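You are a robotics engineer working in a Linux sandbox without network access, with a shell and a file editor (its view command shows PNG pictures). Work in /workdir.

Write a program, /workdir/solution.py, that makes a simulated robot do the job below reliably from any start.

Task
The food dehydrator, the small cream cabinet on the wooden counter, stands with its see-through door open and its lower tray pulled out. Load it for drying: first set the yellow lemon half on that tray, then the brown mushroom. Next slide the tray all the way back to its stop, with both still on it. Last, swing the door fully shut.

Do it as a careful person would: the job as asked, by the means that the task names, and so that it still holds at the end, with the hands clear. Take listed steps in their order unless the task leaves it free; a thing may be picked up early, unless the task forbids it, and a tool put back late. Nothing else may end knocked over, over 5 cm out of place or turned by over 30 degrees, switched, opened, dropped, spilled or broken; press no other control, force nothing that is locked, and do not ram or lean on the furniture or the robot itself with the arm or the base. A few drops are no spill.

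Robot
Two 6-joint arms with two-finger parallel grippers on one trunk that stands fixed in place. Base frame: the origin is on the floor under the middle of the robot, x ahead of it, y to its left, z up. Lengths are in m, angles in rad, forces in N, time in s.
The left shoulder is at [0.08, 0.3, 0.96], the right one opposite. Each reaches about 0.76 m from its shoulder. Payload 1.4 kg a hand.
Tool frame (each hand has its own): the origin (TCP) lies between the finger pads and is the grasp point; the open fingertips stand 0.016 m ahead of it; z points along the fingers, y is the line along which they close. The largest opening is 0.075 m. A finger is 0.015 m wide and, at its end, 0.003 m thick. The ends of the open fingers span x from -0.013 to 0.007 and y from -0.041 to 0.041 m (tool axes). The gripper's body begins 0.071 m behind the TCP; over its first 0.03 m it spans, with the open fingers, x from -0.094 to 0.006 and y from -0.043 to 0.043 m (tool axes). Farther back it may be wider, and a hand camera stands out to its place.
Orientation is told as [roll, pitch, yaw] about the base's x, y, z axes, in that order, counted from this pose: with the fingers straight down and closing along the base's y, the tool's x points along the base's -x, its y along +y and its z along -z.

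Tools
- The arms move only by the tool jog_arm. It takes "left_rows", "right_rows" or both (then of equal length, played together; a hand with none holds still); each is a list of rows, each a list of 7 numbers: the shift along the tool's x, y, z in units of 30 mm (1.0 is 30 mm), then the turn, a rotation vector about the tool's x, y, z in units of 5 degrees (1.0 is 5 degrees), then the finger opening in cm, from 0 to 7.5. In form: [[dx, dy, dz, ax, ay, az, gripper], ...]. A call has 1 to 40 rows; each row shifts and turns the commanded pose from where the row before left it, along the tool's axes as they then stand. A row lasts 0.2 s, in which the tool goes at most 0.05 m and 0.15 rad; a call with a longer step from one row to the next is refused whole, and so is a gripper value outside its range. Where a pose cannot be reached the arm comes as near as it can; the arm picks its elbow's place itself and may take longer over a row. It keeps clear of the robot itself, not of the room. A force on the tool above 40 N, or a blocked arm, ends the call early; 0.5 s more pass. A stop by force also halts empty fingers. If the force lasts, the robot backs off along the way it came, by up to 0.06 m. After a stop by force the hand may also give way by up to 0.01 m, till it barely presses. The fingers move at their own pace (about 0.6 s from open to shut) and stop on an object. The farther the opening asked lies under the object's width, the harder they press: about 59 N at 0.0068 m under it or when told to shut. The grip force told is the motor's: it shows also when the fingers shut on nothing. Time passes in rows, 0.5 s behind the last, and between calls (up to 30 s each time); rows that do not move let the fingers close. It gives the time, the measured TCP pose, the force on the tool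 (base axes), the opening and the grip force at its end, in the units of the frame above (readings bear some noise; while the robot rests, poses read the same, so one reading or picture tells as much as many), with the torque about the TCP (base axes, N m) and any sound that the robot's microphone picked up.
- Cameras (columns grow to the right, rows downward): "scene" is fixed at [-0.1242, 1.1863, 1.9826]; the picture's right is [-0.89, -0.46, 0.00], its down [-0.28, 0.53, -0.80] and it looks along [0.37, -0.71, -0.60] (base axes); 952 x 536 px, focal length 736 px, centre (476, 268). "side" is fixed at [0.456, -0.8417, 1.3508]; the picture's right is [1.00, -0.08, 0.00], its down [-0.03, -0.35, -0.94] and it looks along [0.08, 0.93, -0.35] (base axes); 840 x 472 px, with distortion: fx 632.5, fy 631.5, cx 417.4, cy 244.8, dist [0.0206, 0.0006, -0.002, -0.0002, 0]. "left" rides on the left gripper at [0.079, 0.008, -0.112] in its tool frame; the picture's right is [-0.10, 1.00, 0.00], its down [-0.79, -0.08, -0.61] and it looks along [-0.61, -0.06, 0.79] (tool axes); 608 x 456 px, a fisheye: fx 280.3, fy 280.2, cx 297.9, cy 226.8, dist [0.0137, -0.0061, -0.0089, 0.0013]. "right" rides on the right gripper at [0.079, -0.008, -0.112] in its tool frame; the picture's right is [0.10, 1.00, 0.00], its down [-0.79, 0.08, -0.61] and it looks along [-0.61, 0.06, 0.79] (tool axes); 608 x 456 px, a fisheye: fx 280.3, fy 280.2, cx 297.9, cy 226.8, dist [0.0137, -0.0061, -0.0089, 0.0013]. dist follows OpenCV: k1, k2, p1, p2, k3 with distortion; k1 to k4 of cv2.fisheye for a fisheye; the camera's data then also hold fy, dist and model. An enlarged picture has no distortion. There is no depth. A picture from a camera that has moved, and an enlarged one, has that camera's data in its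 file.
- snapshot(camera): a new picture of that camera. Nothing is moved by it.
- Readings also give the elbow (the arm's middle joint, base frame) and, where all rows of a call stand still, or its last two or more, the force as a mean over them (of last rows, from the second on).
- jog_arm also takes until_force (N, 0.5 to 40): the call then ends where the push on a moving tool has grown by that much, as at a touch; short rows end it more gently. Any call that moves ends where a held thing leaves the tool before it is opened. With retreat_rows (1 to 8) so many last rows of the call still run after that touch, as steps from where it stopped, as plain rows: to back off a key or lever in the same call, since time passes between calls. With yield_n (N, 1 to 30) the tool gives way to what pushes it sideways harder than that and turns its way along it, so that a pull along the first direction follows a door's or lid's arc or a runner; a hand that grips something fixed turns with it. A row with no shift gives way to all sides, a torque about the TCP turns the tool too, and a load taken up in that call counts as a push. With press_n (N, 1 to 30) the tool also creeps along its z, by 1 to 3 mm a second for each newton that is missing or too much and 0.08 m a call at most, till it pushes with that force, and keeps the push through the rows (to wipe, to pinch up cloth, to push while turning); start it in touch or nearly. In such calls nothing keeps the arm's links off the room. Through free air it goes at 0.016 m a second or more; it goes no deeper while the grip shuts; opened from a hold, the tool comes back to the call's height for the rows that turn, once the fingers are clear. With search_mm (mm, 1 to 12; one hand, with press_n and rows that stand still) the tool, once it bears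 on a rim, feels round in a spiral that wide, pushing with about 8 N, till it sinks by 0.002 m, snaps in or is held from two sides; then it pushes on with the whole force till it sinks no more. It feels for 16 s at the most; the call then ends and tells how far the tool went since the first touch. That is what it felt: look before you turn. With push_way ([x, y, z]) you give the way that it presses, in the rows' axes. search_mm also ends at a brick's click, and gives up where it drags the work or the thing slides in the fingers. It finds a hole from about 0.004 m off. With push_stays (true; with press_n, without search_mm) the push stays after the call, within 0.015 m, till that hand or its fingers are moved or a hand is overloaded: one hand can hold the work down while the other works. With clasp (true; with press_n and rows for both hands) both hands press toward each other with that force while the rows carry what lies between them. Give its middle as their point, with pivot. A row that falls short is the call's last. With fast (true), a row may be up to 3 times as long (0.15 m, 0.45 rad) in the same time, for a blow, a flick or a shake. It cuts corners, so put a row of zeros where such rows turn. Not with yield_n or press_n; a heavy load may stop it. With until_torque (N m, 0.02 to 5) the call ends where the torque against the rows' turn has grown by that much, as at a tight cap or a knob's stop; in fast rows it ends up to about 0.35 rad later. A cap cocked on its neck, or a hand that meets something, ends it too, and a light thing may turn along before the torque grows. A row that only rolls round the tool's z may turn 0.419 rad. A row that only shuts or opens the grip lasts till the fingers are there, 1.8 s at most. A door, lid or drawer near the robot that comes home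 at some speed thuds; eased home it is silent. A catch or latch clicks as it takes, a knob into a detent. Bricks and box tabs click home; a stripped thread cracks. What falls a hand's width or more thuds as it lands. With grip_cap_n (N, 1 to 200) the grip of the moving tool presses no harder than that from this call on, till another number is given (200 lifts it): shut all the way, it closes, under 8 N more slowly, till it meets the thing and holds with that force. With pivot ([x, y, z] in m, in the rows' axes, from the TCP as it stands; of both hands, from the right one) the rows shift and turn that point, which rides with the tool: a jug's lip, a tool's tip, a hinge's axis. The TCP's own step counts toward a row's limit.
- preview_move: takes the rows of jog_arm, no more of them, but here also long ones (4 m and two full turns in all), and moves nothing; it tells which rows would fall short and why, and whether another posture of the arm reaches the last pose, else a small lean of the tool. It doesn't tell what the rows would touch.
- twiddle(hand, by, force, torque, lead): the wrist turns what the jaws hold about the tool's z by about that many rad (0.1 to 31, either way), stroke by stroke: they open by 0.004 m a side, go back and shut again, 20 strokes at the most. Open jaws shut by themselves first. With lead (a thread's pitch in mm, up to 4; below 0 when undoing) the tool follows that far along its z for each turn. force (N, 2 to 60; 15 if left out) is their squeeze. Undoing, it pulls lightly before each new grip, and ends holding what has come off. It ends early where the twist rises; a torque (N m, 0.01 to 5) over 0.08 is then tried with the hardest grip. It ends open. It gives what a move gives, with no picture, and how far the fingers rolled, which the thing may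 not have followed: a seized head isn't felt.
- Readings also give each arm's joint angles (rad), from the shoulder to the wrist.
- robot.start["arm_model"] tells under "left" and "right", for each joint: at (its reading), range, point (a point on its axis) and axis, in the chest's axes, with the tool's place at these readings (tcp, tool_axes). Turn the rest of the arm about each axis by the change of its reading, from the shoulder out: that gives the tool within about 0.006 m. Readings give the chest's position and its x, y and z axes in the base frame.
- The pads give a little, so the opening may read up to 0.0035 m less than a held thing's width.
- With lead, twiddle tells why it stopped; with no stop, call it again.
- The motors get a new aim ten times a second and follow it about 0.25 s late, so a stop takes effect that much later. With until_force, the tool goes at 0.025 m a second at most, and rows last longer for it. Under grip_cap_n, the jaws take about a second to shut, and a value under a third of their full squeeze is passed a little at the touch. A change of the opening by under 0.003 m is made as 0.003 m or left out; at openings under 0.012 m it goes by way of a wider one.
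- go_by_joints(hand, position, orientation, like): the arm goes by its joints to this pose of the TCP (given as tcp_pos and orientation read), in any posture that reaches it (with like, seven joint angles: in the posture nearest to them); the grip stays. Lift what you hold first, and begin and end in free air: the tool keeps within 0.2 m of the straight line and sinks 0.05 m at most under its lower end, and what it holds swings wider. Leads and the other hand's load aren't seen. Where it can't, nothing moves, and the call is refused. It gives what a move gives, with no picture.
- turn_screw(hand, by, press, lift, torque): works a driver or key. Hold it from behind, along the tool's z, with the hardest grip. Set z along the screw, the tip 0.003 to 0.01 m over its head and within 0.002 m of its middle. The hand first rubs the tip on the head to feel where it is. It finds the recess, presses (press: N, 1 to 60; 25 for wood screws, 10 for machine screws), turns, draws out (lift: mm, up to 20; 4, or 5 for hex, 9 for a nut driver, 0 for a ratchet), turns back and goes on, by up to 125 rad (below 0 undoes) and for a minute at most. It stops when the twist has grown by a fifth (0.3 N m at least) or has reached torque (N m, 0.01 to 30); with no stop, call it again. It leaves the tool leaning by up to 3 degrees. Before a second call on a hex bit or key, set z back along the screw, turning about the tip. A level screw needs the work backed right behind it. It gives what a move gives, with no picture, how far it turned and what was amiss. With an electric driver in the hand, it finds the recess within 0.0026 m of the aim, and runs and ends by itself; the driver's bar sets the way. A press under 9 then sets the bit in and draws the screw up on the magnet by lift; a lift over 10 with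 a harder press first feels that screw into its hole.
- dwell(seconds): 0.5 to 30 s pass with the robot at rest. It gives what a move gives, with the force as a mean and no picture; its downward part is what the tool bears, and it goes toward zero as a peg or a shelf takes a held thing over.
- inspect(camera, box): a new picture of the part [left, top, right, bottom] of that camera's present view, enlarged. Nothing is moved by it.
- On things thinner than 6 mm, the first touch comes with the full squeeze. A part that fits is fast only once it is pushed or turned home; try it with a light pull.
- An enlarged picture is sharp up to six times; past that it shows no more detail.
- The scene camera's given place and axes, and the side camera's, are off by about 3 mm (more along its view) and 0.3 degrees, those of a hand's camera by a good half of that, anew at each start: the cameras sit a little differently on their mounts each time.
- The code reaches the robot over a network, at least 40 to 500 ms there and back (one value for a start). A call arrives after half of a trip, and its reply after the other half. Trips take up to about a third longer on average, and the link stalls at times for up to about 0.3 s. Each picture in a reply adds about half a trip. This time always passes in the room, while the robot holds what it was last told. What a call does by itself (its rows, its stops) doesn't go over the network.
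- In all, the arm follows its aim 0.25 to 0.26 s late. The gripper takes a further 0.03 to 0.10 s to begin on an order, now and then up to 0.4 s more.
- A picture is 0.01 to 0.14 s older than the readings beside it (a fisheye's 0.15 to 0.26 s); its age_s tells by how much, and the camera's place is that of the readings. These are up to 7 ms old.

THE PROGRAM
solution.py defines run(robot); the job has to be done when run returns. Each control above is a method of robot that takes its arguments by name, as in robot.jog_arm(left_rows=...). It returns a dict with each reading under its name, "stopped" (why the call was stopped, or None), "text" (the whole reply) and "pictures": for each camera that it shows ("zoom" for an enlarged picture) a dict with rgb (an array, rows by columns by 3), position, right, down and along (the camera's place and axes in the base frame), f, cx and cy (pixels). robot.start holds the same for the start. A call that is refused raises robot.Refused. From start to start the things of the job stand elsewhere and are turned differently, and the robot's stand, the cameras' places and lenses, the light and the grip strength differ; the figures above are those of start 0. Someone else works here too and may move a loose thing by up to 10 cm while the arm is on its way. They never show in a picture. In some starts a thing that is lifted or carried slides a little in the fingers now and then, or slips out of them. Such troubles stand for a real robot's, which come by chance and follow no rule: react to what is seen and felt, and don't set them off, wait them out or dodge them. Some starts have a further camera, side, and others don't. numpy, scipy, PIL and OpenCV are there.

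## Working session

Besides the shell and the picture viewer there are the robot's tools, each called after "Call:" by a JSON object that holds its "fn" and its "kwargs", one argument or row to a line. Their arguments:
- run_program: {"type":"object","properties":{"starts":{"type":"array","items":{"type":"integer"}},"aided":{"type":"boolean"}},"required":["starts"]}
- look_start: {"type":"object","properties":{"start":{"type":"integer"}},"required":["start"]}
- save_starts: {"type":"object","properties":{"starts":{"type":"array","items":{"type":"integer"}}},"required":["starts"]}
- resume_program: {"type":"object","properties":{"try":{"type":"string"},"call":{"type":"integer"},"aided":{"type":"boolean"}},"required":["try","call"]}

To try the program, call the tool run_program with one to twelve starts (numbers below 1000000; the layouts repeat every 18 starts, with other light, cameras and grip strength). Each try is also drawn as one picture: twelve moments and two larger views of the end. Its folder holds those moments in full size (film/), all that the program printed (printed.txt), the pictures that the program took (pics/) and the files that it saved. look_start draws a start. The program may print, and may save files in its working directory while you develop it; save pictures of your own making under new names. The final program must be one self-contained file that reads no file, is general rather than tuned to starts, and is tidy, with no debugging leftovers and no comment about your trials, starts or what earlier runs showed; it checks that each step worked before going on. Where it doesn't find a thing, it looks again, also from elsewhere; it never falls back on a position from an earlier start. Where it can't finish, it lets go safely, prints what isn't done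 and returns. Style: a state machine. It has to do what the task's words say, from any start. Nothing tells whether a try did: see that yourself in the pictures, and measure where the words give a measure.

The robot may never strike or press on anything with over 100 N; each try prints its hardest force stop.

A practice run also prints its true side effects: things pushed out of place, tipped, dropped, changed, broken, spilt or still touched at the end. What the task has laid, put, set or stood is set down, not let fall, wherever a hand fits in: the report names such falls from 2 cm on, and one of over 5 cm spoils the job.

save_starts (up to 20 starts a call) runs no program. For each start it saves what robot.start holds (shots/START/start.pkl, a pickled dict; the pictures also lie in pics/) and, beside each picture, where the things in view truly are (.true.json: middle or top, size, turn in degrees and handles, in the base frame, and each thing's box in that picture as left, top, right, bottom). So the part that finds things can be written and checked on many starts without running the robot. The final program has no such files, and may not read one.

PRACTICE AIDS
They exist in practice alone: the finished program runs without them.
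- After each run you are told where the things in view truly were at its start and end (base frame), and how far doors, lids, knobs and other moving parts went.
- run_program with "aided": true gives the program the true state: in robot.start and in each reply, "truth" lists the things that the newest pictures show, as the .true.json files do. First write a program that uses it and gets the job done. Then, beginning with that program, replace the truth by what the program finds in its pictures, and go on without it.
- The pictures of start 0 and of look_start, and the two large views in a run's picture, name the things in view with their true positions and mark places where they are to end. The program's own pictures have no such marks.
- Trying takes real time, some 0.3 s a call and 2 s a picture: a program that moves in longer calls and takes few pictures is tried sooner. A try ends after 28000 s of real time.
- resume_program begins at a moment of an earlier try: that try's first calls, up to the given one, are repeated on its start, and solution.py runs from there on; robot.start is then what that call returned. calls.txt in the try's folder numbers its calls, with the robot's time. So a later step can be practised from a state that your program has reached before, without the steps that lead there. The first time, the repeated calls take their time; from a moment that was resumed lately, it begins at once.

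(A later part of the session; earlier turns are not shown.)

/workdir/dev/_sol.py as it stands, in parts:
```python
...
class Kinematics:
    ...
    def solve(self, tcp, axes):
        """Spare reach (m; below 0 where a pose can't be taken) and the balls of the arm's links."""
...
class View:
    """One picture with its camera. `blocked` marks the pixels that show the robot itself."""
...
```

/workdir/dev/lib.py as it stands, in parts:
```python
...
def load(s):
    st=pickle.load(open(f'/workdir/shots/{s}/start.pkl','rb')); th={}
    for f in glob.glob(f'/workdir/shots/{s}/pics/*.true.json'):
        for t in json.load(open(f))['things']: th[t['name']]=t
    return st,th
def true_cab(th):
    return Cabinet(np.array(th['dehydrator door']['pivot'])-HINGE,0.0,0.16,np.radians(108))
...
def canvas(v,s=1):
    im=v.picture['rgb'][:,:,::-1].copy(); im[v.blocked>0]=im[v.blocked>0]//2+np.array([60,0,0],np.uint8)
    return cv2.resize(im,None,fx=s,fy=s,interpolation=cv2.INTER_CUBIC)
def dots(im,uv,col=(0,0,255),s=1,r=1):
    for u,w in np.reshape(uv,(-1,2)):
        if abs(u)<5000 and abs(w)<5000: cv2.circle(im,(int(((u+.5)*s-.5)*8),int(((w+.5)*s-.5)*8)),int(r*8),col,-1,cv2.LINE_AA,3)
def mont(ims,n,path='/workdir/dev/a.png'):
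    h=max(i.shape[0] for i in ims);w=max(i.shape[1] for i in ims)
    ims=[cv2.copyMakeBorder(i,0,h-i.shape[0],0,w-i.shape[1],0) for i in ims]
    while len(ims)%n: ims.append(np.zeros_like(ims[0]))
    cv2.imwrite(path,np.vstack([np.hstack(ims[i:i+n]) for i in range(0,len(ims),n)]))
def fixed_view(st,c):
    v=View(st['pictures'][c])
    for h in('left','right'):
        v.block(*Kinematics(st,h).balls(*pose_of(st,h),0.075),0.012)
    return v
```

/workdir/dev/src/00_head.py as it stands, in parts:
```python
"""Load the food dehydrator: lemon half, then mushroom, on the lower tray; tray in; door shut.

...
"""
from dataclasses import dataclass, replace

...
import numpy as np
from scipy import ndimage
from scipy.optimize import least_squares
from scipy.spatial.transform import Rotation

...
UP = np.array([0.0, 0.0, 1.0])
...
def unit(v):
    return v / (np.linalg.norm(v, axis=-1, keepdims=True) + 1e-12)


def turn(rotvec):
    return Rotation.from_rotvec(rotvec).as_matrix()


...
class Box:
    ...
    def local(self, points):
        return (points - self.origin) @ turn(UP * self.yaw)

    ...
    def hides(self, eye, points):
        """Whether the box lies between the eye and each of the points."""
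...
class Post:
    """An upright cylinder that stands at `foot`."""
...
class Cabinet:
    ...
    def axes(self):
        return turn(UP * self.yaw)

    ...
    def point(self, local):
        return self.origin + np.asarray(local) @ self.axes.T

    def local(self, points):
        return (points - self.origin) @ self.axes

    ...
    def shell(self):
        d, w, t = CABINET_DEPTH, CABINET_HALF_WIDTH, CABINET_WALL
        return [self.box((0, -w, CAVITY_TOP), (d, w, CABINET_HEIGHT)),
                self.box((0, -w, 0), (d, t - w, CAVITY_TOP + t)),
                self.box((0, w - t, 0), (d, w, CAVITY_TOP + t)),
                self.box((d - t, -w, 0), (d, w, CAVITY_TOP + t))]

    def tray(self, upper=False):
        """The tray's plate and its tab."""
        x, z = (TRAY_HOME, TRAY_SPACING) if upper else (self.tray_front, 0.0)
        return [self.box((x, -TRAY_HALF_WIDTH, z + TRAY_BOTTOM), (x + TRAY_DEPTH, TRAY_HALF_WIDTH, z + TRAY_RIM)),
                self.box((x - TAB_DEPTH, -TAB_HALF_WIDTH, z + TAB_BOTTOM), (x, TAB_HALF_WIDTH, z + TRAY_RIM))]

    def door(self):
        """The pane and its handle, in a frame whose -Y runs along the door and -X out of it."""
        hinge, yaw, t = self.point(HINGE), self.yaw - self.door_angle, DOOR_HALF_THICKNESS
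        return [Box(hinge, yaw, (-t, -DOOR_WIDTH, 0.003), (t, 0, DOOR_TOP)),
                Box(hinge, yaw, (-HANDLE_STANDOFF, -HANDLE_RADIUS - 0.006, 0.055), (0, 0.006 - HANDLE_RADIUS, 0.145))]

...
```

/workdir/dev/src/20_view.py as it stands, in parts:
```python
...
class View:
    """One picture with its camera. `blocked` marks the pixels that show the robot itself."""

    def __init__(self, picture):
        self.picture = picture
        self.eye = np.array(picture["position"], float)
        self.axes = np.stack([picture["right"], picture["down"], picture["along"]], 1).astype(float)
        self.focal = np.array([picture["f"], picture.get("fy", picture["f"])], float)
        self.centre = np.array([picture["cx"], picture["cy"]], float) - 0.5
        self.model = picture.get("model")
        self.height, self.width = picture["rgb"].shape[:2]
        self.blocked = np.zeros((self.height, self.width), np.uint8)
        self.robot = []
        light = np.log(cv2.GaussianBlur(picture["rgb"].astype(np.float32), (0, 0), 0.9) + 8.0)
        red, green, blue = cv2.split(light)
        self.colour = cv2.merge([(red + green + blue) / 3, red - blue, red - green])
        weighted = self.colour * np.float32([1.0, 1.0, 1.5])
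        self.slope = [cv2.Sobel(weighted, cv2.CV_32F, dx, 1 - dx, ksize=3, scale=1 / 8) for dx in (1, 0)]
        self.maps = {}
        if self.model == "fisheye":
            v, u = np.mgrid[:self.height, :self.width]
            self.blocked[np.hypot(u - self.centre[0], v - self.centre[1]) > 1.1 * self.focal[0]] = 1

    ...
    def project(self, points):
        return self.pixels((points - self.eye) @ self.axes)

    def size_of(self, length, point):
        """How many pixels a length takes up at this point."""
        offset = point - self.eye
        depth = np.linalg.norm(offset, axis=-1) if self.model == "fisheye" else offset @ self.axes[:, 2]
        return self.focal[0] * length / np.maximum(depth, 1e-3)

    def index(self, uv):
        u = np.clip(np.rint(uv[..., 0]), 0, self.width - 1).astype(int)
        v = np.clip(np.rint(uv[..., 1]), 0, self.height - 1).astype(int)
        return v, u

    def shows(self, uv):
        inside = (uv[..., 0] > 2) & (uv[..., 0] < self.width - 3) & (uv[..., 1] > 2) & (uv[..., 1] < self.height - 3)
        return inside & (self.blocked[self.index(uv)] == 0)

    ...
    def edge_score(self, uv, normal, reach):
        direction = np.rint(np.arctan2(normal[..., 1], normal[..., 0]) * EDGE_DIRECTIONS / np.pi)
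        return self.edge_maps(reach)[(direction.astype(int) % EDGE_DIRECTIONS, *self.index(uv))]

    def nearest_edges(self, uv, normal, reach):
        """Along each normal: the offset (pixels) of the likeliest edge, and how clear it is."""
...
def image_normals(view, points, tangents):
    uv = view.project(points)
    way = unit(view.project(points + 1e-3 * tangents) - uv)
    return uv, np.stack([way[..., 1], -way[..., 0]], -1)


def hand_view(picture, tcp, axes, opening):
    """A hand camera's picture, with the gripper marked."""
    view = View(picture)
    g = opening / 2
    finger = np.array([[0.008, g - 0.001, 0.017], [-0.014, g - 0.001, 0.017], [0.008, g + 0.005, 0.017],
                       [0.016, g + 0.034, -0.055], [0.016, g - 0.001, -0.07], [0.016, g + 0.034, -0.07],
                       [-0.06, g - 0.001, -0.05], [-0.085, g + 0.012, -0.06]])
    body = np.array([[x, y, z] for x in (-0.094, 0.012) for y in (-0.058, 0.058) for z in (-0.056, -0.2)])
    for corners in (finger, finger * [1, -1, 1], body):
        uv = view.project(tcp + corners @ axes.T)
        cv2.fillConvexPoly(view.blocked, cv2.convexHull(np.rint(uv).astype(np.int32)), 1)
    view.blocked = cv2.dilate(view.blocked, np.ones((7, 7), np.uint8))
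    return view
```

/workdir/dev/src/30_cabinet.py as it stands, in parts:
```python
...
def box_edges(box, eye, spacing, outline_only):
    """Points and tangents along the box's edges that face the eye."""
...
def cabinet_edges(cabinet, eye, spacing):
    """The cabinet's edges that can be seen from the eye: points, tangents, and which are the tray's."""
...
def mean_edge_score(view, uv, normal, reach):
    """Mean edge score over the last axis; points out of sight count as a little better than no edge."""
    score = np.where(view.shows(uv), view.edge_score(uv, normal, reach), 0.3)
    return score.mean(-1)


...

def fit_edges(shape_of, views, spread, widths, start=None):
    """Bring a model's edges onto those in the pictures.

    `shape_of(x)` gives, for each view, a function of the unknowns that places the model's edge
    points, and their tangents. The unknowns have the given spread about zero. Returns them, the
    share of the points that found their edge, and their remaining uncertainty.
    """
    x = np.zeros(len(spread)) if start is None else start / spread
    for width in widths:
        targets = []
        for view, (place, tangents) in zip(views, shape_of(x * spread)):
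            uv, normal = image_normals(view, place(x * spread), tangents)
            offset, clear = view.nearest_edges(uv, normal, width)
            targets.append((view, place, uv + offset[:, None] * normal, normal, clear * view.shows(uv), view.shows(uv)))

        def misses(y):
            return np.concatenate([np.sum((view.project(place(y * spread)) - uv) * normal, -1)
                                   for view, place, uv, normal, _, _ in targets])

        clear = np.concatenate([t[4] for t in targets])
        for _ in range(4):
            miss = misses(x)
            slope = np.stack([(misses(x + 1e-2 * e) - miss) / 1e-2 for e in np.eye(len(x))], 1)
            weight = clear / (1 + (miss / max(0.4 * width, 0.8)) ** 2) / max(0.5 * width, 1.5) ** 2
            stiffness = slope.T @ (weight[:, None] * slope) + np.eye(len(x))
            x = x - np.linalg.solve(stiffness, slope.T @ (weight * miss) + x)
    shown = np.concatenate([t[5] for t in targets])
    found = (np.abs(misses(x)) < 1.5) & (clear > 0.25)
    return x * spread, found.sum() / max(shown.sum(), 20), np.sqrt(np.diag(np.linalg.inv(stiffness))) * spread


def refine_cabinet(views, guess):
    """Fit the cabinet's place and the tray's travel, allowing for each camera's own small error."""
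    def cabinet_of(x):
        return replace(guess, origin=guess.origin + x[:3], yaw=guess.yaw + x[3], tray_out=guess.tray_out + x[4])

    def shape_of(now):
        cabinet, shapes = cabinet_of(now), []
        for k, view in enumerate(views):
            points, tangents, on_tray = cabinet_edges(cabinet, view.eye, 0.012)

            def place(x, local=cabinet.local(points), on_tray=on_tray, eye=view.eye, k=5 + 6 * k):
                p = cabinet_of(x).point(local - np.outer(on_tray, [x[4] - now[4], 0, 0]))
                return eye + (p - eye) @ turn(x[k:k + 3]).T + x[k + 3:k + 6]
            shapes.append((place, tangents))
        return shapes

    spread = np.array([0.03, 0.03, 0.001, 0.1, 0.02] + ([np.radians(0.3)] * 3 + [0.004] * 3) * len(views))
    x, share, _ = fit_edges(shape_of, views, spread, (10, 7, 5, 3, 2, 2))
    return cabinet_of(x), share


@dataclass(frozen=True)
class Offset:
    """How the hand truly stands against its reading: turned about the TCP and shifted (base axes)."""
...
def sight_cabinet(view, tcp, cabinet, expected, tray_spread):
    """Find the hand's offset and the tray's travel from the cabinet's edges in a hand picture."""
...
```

View /workdir/dev/a.png

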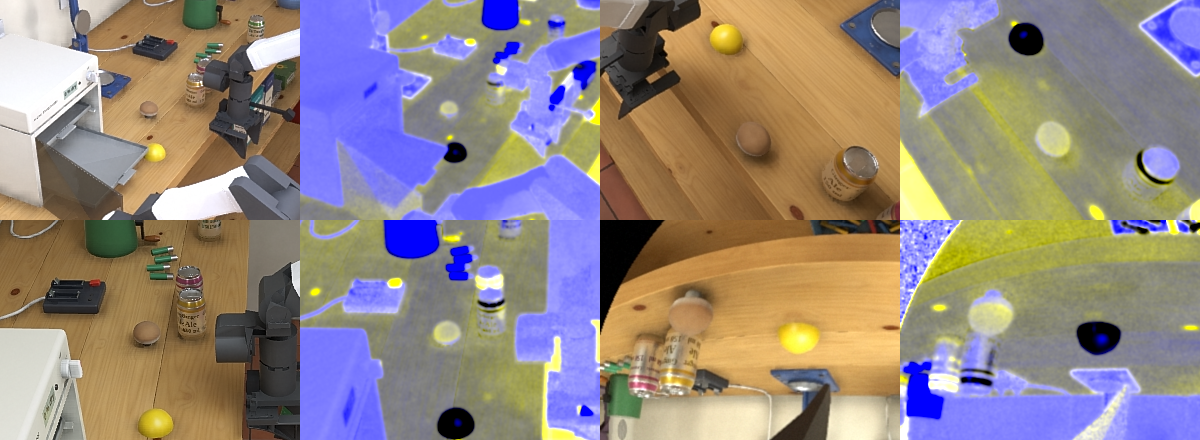

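```bash
cd /workdir/dev; python3 - <<'E'
import re
p='src/20_view.py'; s=open(p).read()
s=s.replace("""        self.colour = cv2.merge([(red + green + blue) / 3, red - blue, red - green])
        weighted = self.colour * np.float32([1.0, 1.0, 1.5])
""","""        self.colour = cv2.merge([(red + green + blue) / 3, red - blue, red - green - (red - blue) / 3])
        weighted = self.colour * np.float32([1.0, 1.0, 3.0])
""")
s=s.replace('''"""One picture with its camera. `blocked` marks the pixels that show the robot itself."""''','''"""One picture with its camera.

    `colour` holds brightness, warmth and redness as logarithms, so that shade changes only the
    first; `blocked` marks the pixels that show the robot itself.
    """''')
s=s.replace("        self.robot = []\n","")
s=s.replace("""[0.016, g + 0.034, -0.055], [0.016, g - 0.001, -0.07], [0.016, g + 0.034, -0.07],
                       [-0.06, g - 0.001, -0.05], [-0.085, g + 0.012, -0.06]])""","""[0.008, g + 0.028, -0.057], [0.008, g - 0.001, -0.07], [0.008, g + 0.028, -0.068],
                       [-0.05, g - 0.001, -0.05], [-0.085, g + 0.012, -0.06]])""")
s=s.replace("for x in (-0.094, 0.012) for y in (-0.058, 0.058) for z in (-0.056, -0.2)","for x in (-0.094, 0.008) for y in (-0.052, 0.052) for z in (-0.06, -0.2)")
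open(p,'w').write(s)
p='src/30_cabinet.py'; s=open(p).read()
s=s.replace('''    edge points, and their tangents.''','XX')
a=s.index('def fit_edges'); b=s.index('def refine_cabinet')
s=s[:a]+'''def fit_edges(shape_of, views, spread, widths, start=None):
    """Bring a model's edges onto those in the pictures.

    `shape_of(x)` gives, for each view, a function of the unknowns that places the model's edge
    points, and their tangents. The unknowns are `spread` (a matrix) times standard normal numbers.
    Returns the unknowns, their covariance and the share of the points that found their edge.
    """
    z = np.zeros(len(spread)) if start is None else np.linalg.solve(spread, start)
    for width in widths:
        targets, clear, shown = [], [], []
        for view, (place, tangents) in zip(views, shape_of(spread @ z)):
            uv, normal = image_normals(view, place(spread @ z), tangents)
            offset, quality = view.nearest_edges(uv, normal, width)
            targets.append((view, place, uv + offset[:, None] * normal, normal))
            clear.append(quality * view.shows(uv))
            shown.append(view.shows(uv))
        clear, shown = np.concatenate(clear), np.concatenate(shown)

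        def misses(y):
            return np.concatenate([np.sum((view.project(place(spread @ y)) - uv) * normal, -1)
                                   for view, place, uv, normal in targets])

        miss = misses(z)
        slope = np.stack([(misses(z + 1e-2 * e) - miss) / 1e-2 for e in np.eye(len(z))], 1)
        for _ in range(4):
            weight = clear / (1 + (miss / max(0.4 * width, 0.8)) ** 2) / max(0.5 * width, 1.5) ** 2
            stiffness = slope.T @ (weight[:, None] * slope) + np.eye(len(z))
            z = z - np.linalg.solve(stiffness, slope.T @ (weight * miss) + z)
            miss = misses(z)
    found = (np.abs(miss) < 1.5) & (clear > 0.25)
    return spread @ z, spread @ np.linalg.solve(stiffness, spread.T), found.sum() / max(shown.sum(), 20)


'''+s[b:]
s=s.replace("x, share, _ = fit_edges(shape_of, views, spread, (10, 7, 5, 3, 2, 2))","x, _, share = fit_edges(shape_of, views, np.diag(spread), (10, 7, 5, 3, 2, 2))")
a=s.index('@dataclass(frozen=True)\nclass Offset')
s=s[:a]+'''def sight_cabinet(view, tcp, cabinet, effect, covariance, tray_spread):
    """Fit the cabinet's edges in a hand picture.

    The unknowns are the arm's errors, which have this covariance and turn the hand about the TCP
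    and shift it as the matrix `effect` tells, and, last, a change of the tray's travel.
    """
    spread = block_diag(np.linalg.cholesky(covariance), tray_spread)
    count = len(spread)
    rng = np.random.default_rng(0)

    def edges(now, spacing):
        move = effect @ now[:-1]
        eye = tcp + move[3:] + turn(move[:3]) @ (view.eye - tcp)
        points, tangents, on_tray = cabinet_edges(replace(cabinet, tray_out=cabinet.tray_out + now[-1]), eye, spacing)
        slide = np.outer(on_tray, -cabinet.axes[:, 0])

        def place(x, along=0.0):
            move = x[..., :-1] @ effect.T
            p = points + along * tangents + (x[..., -1, None, None] - now[-1]) * slide
            return tcp + (p - tcp - move[..., None, 3:]) @ turn(move[..., :3])
        return place, tangents @ turn(move[:3])

    place, _ = edges(np.zeros(count), 0.025)
    tries = rng.normal(size=(4000, count))
    for reach, scatter in ((10, 0.35), (7, 0.22), (5, 0.14), (3, 0.08)):
        uv = view.project(place(tries @ spread.T))
        way = view.project(place(tries @ spread.T, 1e-3)) - uv
        score = mean_edge_score(view, uv, np.stack([way[..., 1], -way[..., 0]], -1), reach)
        best = tries[np.argsort(0.002 * np.sum(tries ** 2, -1) - score)[:40]]
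        tries = np.vstack([best, np.repeat(best, 30, 0) + rng.normal(size=(1200, count)) * scatter])
    fits = [fit_edges(lambda now: [edges(now, 0.01)], [view], spread, (7, 5, 3, 2, 2), spread @ start)
            for start in (np.zeros(count), *best[::10])]
    return max(fits, key=lambda fit: fit[2] - 0.003 * np.sum(np.linalg.solve(spread, fit[0]) ** 2))


def door_angle_scores(views, cabinet, angles):
    """How well the door's rim and handle fit the pictures at each of these angles."""
    solids = cabinet.shell() + cabinet.tray()
    scores = []
    for angle in angles:
        pane, handle = replace(cabinet, door_angle=angle).door()
        bar = replace(handle, high=(handle.low[0] + 0.01, *handle.high[1:]))
        score = 0
        for view in views:
            parts = [box_edges(pane, view.eye, 0.012, True), box_edges(bar, view.eye, 0.005, True)]
            points, tangents = (np.vstack(column) for column in zip(*parts))
            moves = pane.local(points)[:, 1] < -0.04
            uv, normal = image_normals(view, points[moves], tangents[moves])
            seen = view.shows(uv) & ~np.any([solid.hides(view.eye, points[moves]) for solid in solids], 0)
            score += np.where(seen, view.edge_score(uv, normal, 2), 0.25).mean()
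        scores.append(score / len(views))
    return np.array(scores)
'''
open(p,'w').write(s)
p='src/00_head.py'; s=open(p).read()
s=s.replace("from scipy import ndimage\nfrom scipy.optimize import least_squares\n","from scipy.linalg import block_diag\n")
open(p,'w').write(s)
E
cat > src/40_things.py <<'E'


# ------------------------------------------------------------------ finding loose things

def above(value, limit, softness):
    return 0.5 + 0.5 * np.tanh((value - limit) / softness)


def looks_like_lemon(brightness, warmth, redness):
    return above(-redness, 0.11, 0.04) * above(warmth, -0.25, 0.1) * above(brightness, -1.3, 0.2)


def looks_like_mushroom(brightness, warmth, redness):
    return (above(redness, 0.028, 0.014) * above(-redness, -0.15, 0.03)
            * above(warmth, -0.36, 0.07) * above(-warmth, -0.16, 0.07) * above(brightness, -1.4, 0.2))


def looks_like_metal(brightness, warmth, redness):
    return above(-warmth, 0.3, 0.1) * above(warmth, -0.95, 0.1) * above(brightness, -0.9, 0.2)


@dataclass(frozen=True)
class Kind:
    """A round thing: its (radius, height) profile and a test of its colour against the counter's."""
    name: str
    profile: np.ndarray
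    looks_like: Callable

    @property
    def radius(self):
        return self.profile[:, 0].max()

    @property
    def height(self):
        return self.profile[:, 1].max()

    @property
    def middle(self):
        return (self.profile[:, 1].min() + self.height) / 2

    def post(self, foot):
        return Post(foot, self.radius, self.height)

    def outline(self, foot, eye, count, up=UP):
        """Points round the silhouette of the thing standing at `foot`, and the tangents there."""
        sight = foot + self.middle * up - eye
        distance = np.linalg.norm(sight, axis=-1)[..., None, None]
        ahead = unit(sight)[..., None, :]
        side = unit(np.cross(ahead, up))
        angle = ((np.arange(count) + 0.5) * 2 * np.pi / count)[:, None]
        outward = np.cos(angle) * side + np.sin(angle) * np.cross(side, ahead)
        normal = unit(outward - self.radius / distance * ahead)
        rise = normal @ up
        level = normal - rise[..., None] * up
        spread = np.linalg.norm(level, axis=-1)
        rim = self.profile[np.argmax(spread[..., None] * self.profile[:, 0] + rise[..., None] * self.profile[:, 1], -1)]
        return foot[..., None, :] + rim[..., :1] * unit(level) + rim[..., 1:] * up, np.cross(ahead, outward)


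QUARTER = np.linspace(0, np.pi / 2, 12)
LEMON = Kind("lemon half", np.stack([0.029 * np.cos(QUARTER), 0.03 * np.sin(QUARTER)], 1), looks_like_lemon)
MUSHROOM = Kind("mushroom", np.vstack([np.stack([0.025 * np.cos(QUARTER), 0.028 + 0.016 * np.sin(QUARTER)], 1),
                                       np.stack([0.012 + 0.013 * np.cos(QUARTER), 0.028 - 0.011 * np.sin(QUARTER)], 1)]),
                looks_like_mushroom)
CAN = Kind("can", np.array([[0.023, 0.0], [0.0265, 0.007], [0.0265, 0.077], [0.0235, 0.088]]), looks_like_metal)
CAN_LID = Kind("lid", np.array([[0.022, 0.088]]), looks_like_metal)


def wood_colour(view, cabinet):
    """The counter's colour in this picture, from the stretch before and beside the cabinet."""
    x, y = np.meshgrid(np.arange(-0.2, 0.2, 0.008), np.arange(-0.7, 0.2, 0.008))
    uv = view.project(cabinet.point(np.stack([x.ravel(), y.ravel(), np.zeros(x.size)], 1)))
    colours = view.colour[view.index(uv[view.shows(uv)])]
    colours = colours[(colours[:, 1] > 0.3) & (np.abs(colours[:, 2]) < 0.1)]
    return np.median(colours, 0) if len(colours) > 30 else np.array([4.9, 0.67, 0.0])


def thing_scores(view, wood, kind, feet, solids):
    """For each place: how well the thing's colour and outline fit there, and how much of it is in sight."""
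    likely = kind.looks_like(*np.moveaxis(view.colour - wood, -1, 0))
    points, tangents = kind.outline(feet, view.eye, 16)
    middle = points.mean(1, keepdims=True)
    inner = np.concatenate([middle + 0.75 * (points - middle), middle + 0.35 * (points[:, ::2] - middle)], 1)
    outer = middle + 1.35 * (points - middle)

    def sample(where):
        uv = view.project(where)
        seen = view.shows(uv)
        for solid in solids:
            seen &= ~solid.hides(view.eye, where)
        return uv, seen

    def mean(values, seen):
        return np.sum(values * seen, 1) / np.maximum(seen.sum(1), 3)

    uv, in_sight = sample(inner)
    inside = mean(likely[view.index(uv)], in_sight)
    uv, seen = sample(outer)
    outside = mean(likely[view.index(uv)], seen)
    uv, seen = sample(points)
    reach = int(np.clip(view.size_of(0.003, feet.mean(0)), 2, 5))
    edges = mean(view.edge_score(uv, image_normals(view, points, tangents)[1], reach), seen)
    return 0.65 * inside - 0.35 * outside + 0.5 * edges * np.sqrt(inside), in_sight.mean(1)


def can_scores(view, wood, feet, solids):
    """A can shows a metal lid over an upright wall that is neither bare wood nor metal."""
    lid, in_sight = thing_scores(view, wood, CAN_LID, feet, solids)
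    heights = np.linspace(0.012, 0.075, 8)[:, None, None]
    sideways = unit(np.cross(feet - view.eye, UP))[:, None, None] * np.array([-1, 1])[:, None] * CAN.radius
    walls = (feet[:, None, None] + heights * UP + sideways).reshape(len(feet), -1, 3)
    uv, normal = image_normals(view, walls, UP)
    wall = mean_edge_score(view, uv, normal, int(np.clip(view.size_of(0.003, feet.mean(0)), 2, 5)))
    front = feet[:, None] + heights[:5, 0] * UP - CAN.radius * unit((feet - view.eye) * [1, 1, 0])[:, None]
    label = above((view.colour - wood)[view.index(view.project(front))][..., 1], -0.42, 0.1).mean(1)
    return (0.6 * lid + 0.7 * wall * np.sqrt(np.maximum(lid, 0))) * (0.4 + 0.6 * label), in_sight


def pooled(results):
    """One score for each place from the scores of several pictures."""
    score, in_sight = (np.array(column) for column in zip(*results))
    return np.sum(score * in_sight, 0) / (np.sum(in_sight, 0) + 0.15)


def places(middle, axes, *spans):
    """A grid of places about a point; each span is (from, to, step) along one of the axes."""
    grid = np.meshgrid(*(np.arange(low, high + 1e-6, step) for low, high, step in spans))
    return middle + np.stack([g.ravel() for g in grid], 1) @ axes.T[:len(spans)]


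def fit_thing(views, kind, foot, spread, solids=()):
    """Fit the thing's outline; returns its foot and the share of the outline that was found."""
    def shape_of(now):
        shapes = []
        for view in views:
            points, tangents = kind.outline(foot + now, view.eye, 60)
            seen = ~np.any([np.zeros(60, bool)] + [solid.hides(view.eye, points) for solid in solids], 0)
            shapes.append((lambda x, p=points[seen]: p + x - now, tangents[seen]))
        return shapes

    x, _, share = fit_edges(shape_of, views, np.diag(spread), (7, 5, 3, 2, 2))
    return foot + x, share
E
sed -i 's/^from dataclasses import dataclass, replace/from dataclasses import dataclass, replace\nfrom typing import Callable/' src/00_head.py
cat > t_things.py <<'E'
from lib import *
for s in range(18):
  st,th=load(s); T=true_cab(th)
  for cams in (['scene'],['scene','side']):
    t=time.time(); vs=[fixed_view(st,c) for c in cams]
    c,q=refine_cabinet(vs,T); woods=[wood_colour(v,c) for v in vs]
    ang=np.radians(np.arange(0,112,1.)); ds=door_angle_scores(vs,c,ang); k=ds.argmax()
    out=f'{s} {len(cams)} door {k} {ds[k]:.2f}/{ds[np.abs(ang-ang[k])>.15].max():.2f}'
    feet=places(c.origin,c.axes,(-.26,.2,.006),(-.8,.1,.006)); solids=c.shell()+c.tray()
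    for kind in (LEMON,MUSHROOM):
        sc=pooled([thing_scores(v,w,kind,feet,solids) for v,w in zip(vs,woods)]); k=sc.argmax()
        e=(feet[k]-th[kind.name]['centre'])[:2]*1000
        out+=f' | {kind.name[:3]} {e.round()} {sc[k]:.2f}/{sc[np.linalg.norm(feet-feet[k],axis=1)>.05].max():.2f}'
    sc=pooled([can_scores(v,w,feet,solids) for v,w in zip(vs,woods)]); cans=np.array([t['centre'] for n,t in th.items() if ' can' in n])
    out+=' | cans'
    for i in range(4):
        k=sc.argmax(); out+=f' {sc[k]:.2f}({np.linalg.norm((cans-feet[k])[:,:2],axis=1).min()*1000:.0f})'; sc[np.linalg.norm(feet-feet[k],axis=1)<.05]=0
    print(out,f'{time.time()-t:.1f}s')
E
python3 t_things.py
```

```text
0 1 door 107 0.44/0.28 | lem [ 5. -2.] 0.91/0.15 | mus [6. 2.] 0.79/0.57 | cans 0.59(246) 0.51(8) 0.51(472) 0.47(21) 1.9s
0 2 door 109 0.46/0.30 | lem [ 3. -2.] 0.95/0.13 | mus [3. 3.] 0.73/0.46 | cans 0.65(5) 0.47(471) 0.47(25) 0.37(363) 3.5s
1 1 door 109 0.46/0.42 | lem [1. 7.] 0.76/0.24 | mus [ 1. 16.] 0.77/0.33 | cans 0.83(17) 0.83(306) 0.56(24) 0.53(330) 1.7s
1 2 door 110 0.48/0.31 | lem [1. 7.] 0.91/0.28 | mus [-5. 16.] 0.55/0.31 | cans 0.90(306) 0.57(12) 0.54(25) 0.53(328) 3.5s
2 1 door 106 0.64/0.38 | lem [-7. -8.] 0.92/0.31 | mus [-5. -6.] 0.81/0.49 | cans 0.97(11) 0.89(12) 0.39(565) 0.38(204) 1.7s
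2 2 door 107 0.54/0.30 | lem [-4.  0.] 0.94/0.26 | mus [-2. -4.] 0.69/0.53 | cans 0.95(12) 0.81(5) 0.34(367) 0.32(384) 3.5s
3 1 door 110 0.33/0.28 | lem [-3. 13.] 0.94/0.16 | mus [ 0. 20.] 0.73/0.42 | cans 0.72(309) 0.71(15) 0.55(41) 0.50(213) 1.8s
3 2 door 111 0.32/0.26 | lem [-1.  5.] 0.96/0.16 | mus [1. 6.] 0.65/0.33 | cans 0.75(3) 0.74(305) 0.56(5) 0.47(387) 3.6s
4 1 door 107 0.36/0.31 | lem [  8. -19.] 0.95/0.12 | mus [  6. -15.] 0.82/0.47 | cans 0.75(19) 0.52(180) 0.50(305) 0.41(586) 1.8s
4 2 door 107 0.43/0.33 | lem [ 2. -6.] 0.83/0.11 | mus [ 0. -8.] 0.75/0.47 | cans 0.75(23) 0.54(179) 0.38(74) 0.37(244) 3.9s
5 1 door 108 0.47/0.33 | lem [ 4. -4.] 0.95/0.15 | mus [ 5. -3.] 0.76/0.50 | cans 0.71(7) 0.48(13) 0.47(504) 0.47(89) 1.9s
5 2 door 110 0.53/0.31 | lem [ 2. -4.] 0.98/0.23 | mus [ 2. -3.] 0.73/0.44 | cans 0.79(1) 0.49(8) 0.46(95) 0.41(505) 3.8s
6 1 door 108 0.33/0.31 | lem [2. 3.] 0.96/0.13 | mus [0. 3.] 0.82/0.52 | cans 0.50(55) 0.45(564) 0.43(113) 0.38(168) 1.9s
6 2 door 109 0.33/0.30 | lem [-0.  2.] 1.01/0.29 | mus [-2.  2.] 0.74/0.36 | cans 0.81(3) 0.50(53) 0.45(568) 0.44(113) 3.8s
7 1 door 110 0.55/0.40 | lem [2. 2.] 0.95/0.17 | mus [3. 1.] 0.79/0.37 | cans 0.80(6) 0.64(3) 0.38(608) 0.37(246) 1.9s
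7 2 door 110 0.45/0.35 | lem [4. 2.] 1.01/0.19 | mus [5. 1.] 0.68/0.37 | cans 0.66(5) 0.61(2) 0.39(362) 0.36(408) 3.9s
8 1 door 110 0.41/0.38 | lem [-10.   9.] 0.78/0.12 | mus [-9. 17.] 0.74/0.43 | cans 0.83(297) 0.54(63) 0.51(207) 0.44(455) 2.0s
8 2 door 109 0.39/0.28 | lem [-7.  6.] 0.82/0.12 | mus [-6. 19.] 0.60/0.42 | cans 0.85(2) 0.81(295) 0.51(60) 0.45(210) 4.0s
9 1 door 107 0.59/0.32 | lem [-3. -0.] 0.95/0.21 | mus [-7. -3.] 0.72/0.33 | cans 0.84(3) 0.74(6) 0.59(97) 0.55(56) 2.0s
9 2 door 107 0.56/0.33 | lem [ 0. -5.] 0.84/0.23 | mus [-4. -2.] 0.75/0.32 | cans 0.84(4) 0.66(5) 0.57(95) 0.55(153) 4.0s
10 1 door 109 0.35/0.30 | lem [ 2. -2.] 0.86/0.18 | mus [-3. -4.] 0.78/0.45 | cans 0.46(133) 0.42(294) 0.36(404) 0.35(259) 2.0s
10 2 door 108 0.31/0.28 | lem [1. 1.] 0.93/0.26 | mus [ 1. -1.] 0.75/0.36 | cans 0.74(8) 0.45(137) 0.35(401) 0.33(298) 4.2s
11 1 door 0 0.49/0.37 | lem [-10.   6.] 0.95/0.24 | mus [-13.  12.] 0.73/0.57 | cans 0.78(17) 0.45(218) 0.43(133) 0.40(288) 2.0s
11 2 door 110 0.34/0.24 | lem [-12.   8.] 0.92/0.25 | mus [-9.  8.] 0.62/0.48 | cans 0.66(20) 0.42(128) 0.41(216) 0.37(202) 3.8s
12 1 door 106 0.43/0.30 | lem [-4. -6.] 0.96/0.11 | mus [-2.  0.] 0.81/0.32 | cans 0.87(4) 0.56(2) 0.54(60) 0.51(342) 2.0s
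12 2 door 107 0.49/0.33 | lem [ 1. -4.] 0.99/0.15 | mus [-3. -3.] 0.78/0.43 | cans 0.70(7) 0.57(3) 0.52(67) 0.51(115) 4.2s
13 1 door 108 0.52/0.26 | lem [1. 5.] 0.96/0.17 | mus [-0.  8.] 0.79/0.36 | cans 0.55(276) 0.49(545) 0.38(421) 0.37(226) 2.0s
13 2 door 109 0.48/0.28 | lem [-2.  2.] 0.98/0.24 | mus [-3.  5.] 0.69/0.30 | cans 0.79(3) 0.79(4) 0.46(547) 0.37(228) 4.1s
14 1 door 109 0.40/0.33 | lem [-3. 11.] 0.96/0.19 | mus [-1. 12.] 0.80/0.42 | cans 0.77(13) 0.71(14) 0.54(130) 0.46(64) 2.0s
14 2 door 109 0.50/0.34 | lem [3. 3.] 0.97/0.20 | mus [-2.  9.] 0.64/0.39 | cans 0.69(11) 0.68(5) 0.57(131) 0.47(60) 4.0s
15 1 door 0 0.42/0.37 | lem [-4.  8.] 0.95/0.19 | mus [-5.  6.] 0.80/0.29 | cans 0.50(297) 0.48(117) 0.40(253) 0.38(347) 1.9s
15 2 door 110 0.43/0.32 | lem [ 0. -0.] 1.00/0.17 | mus [-1.  4.] 0.65/0.30 | cans 0.79(4) 0.50(299) 0.47(112) 0.35(436) 4.2s
16 1 door 107 0.41/0.29 | lem [ 0. -1.] 0.94/0.16 | mus [ 1. -1.] 0.76/0.42 | cans 0.75(8) 0.68(4) 0.48(59) 0.43(106) 2.0s
16 2 door 108 0.44/0.31 | lem [-2. -1.] 0.99/0.17 | mus [-2. -1.] 0.74/0.41 | cans 0.78(3) 0.66(5) 0.49(55) 0.45(108) 4.1s
17 1 door 50 0.44/0.39 | lem [ 3. 10.] 0.95/0.25 | mus [ 2. 17.] 0.79/0.45 | cans 0.82(20) 0.74(27) 0.66(390) 0.63(64) 2.0s
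17 2 door 111 0.36/0.34 | lem [3. 3.] 0.94/0.24 | mus [2. 9.] 0.60/0.34 | cans 0.65(383) 0.55(13) 0.51(19) 0.50(68) 4.1s
```

```bash
cd /workdir/dev; cat > t_room.py <<'E'
from lib import *
ims=[]
for s in (1,2,5,8,11,14):
    st,th=load(s); T=true_cab(th); v=View(st['pictures']['scene']); c,q=refine_cabinet([v],T)
    im=canvas(v)
    L=lambda a,b,col:dots(im,v.project(c.point(np.linspace(a,b,40))),col,r=0.9)
    L([-.22,.22,0],[-.22,-.8,0],(0,0,255)); L([-.22,.22,0],[.33,.22,0],(0,0,255))
    L([-.22,.4,-.05],[.33,.4,-.05],(255,0,0)); L([-.15,.42,.2],[.25,.42,.2],(0,160,0));L([-.15,.42,.2],[-.15,.8,.2],(0,160,0))
    ims.append(cv2.resize(im,None,fx=.66,fy=.66,interpolation=cv2.INTER_AREA))
mont(ims,3)
E
python3 t_room.py
```

```text
(no output)
```

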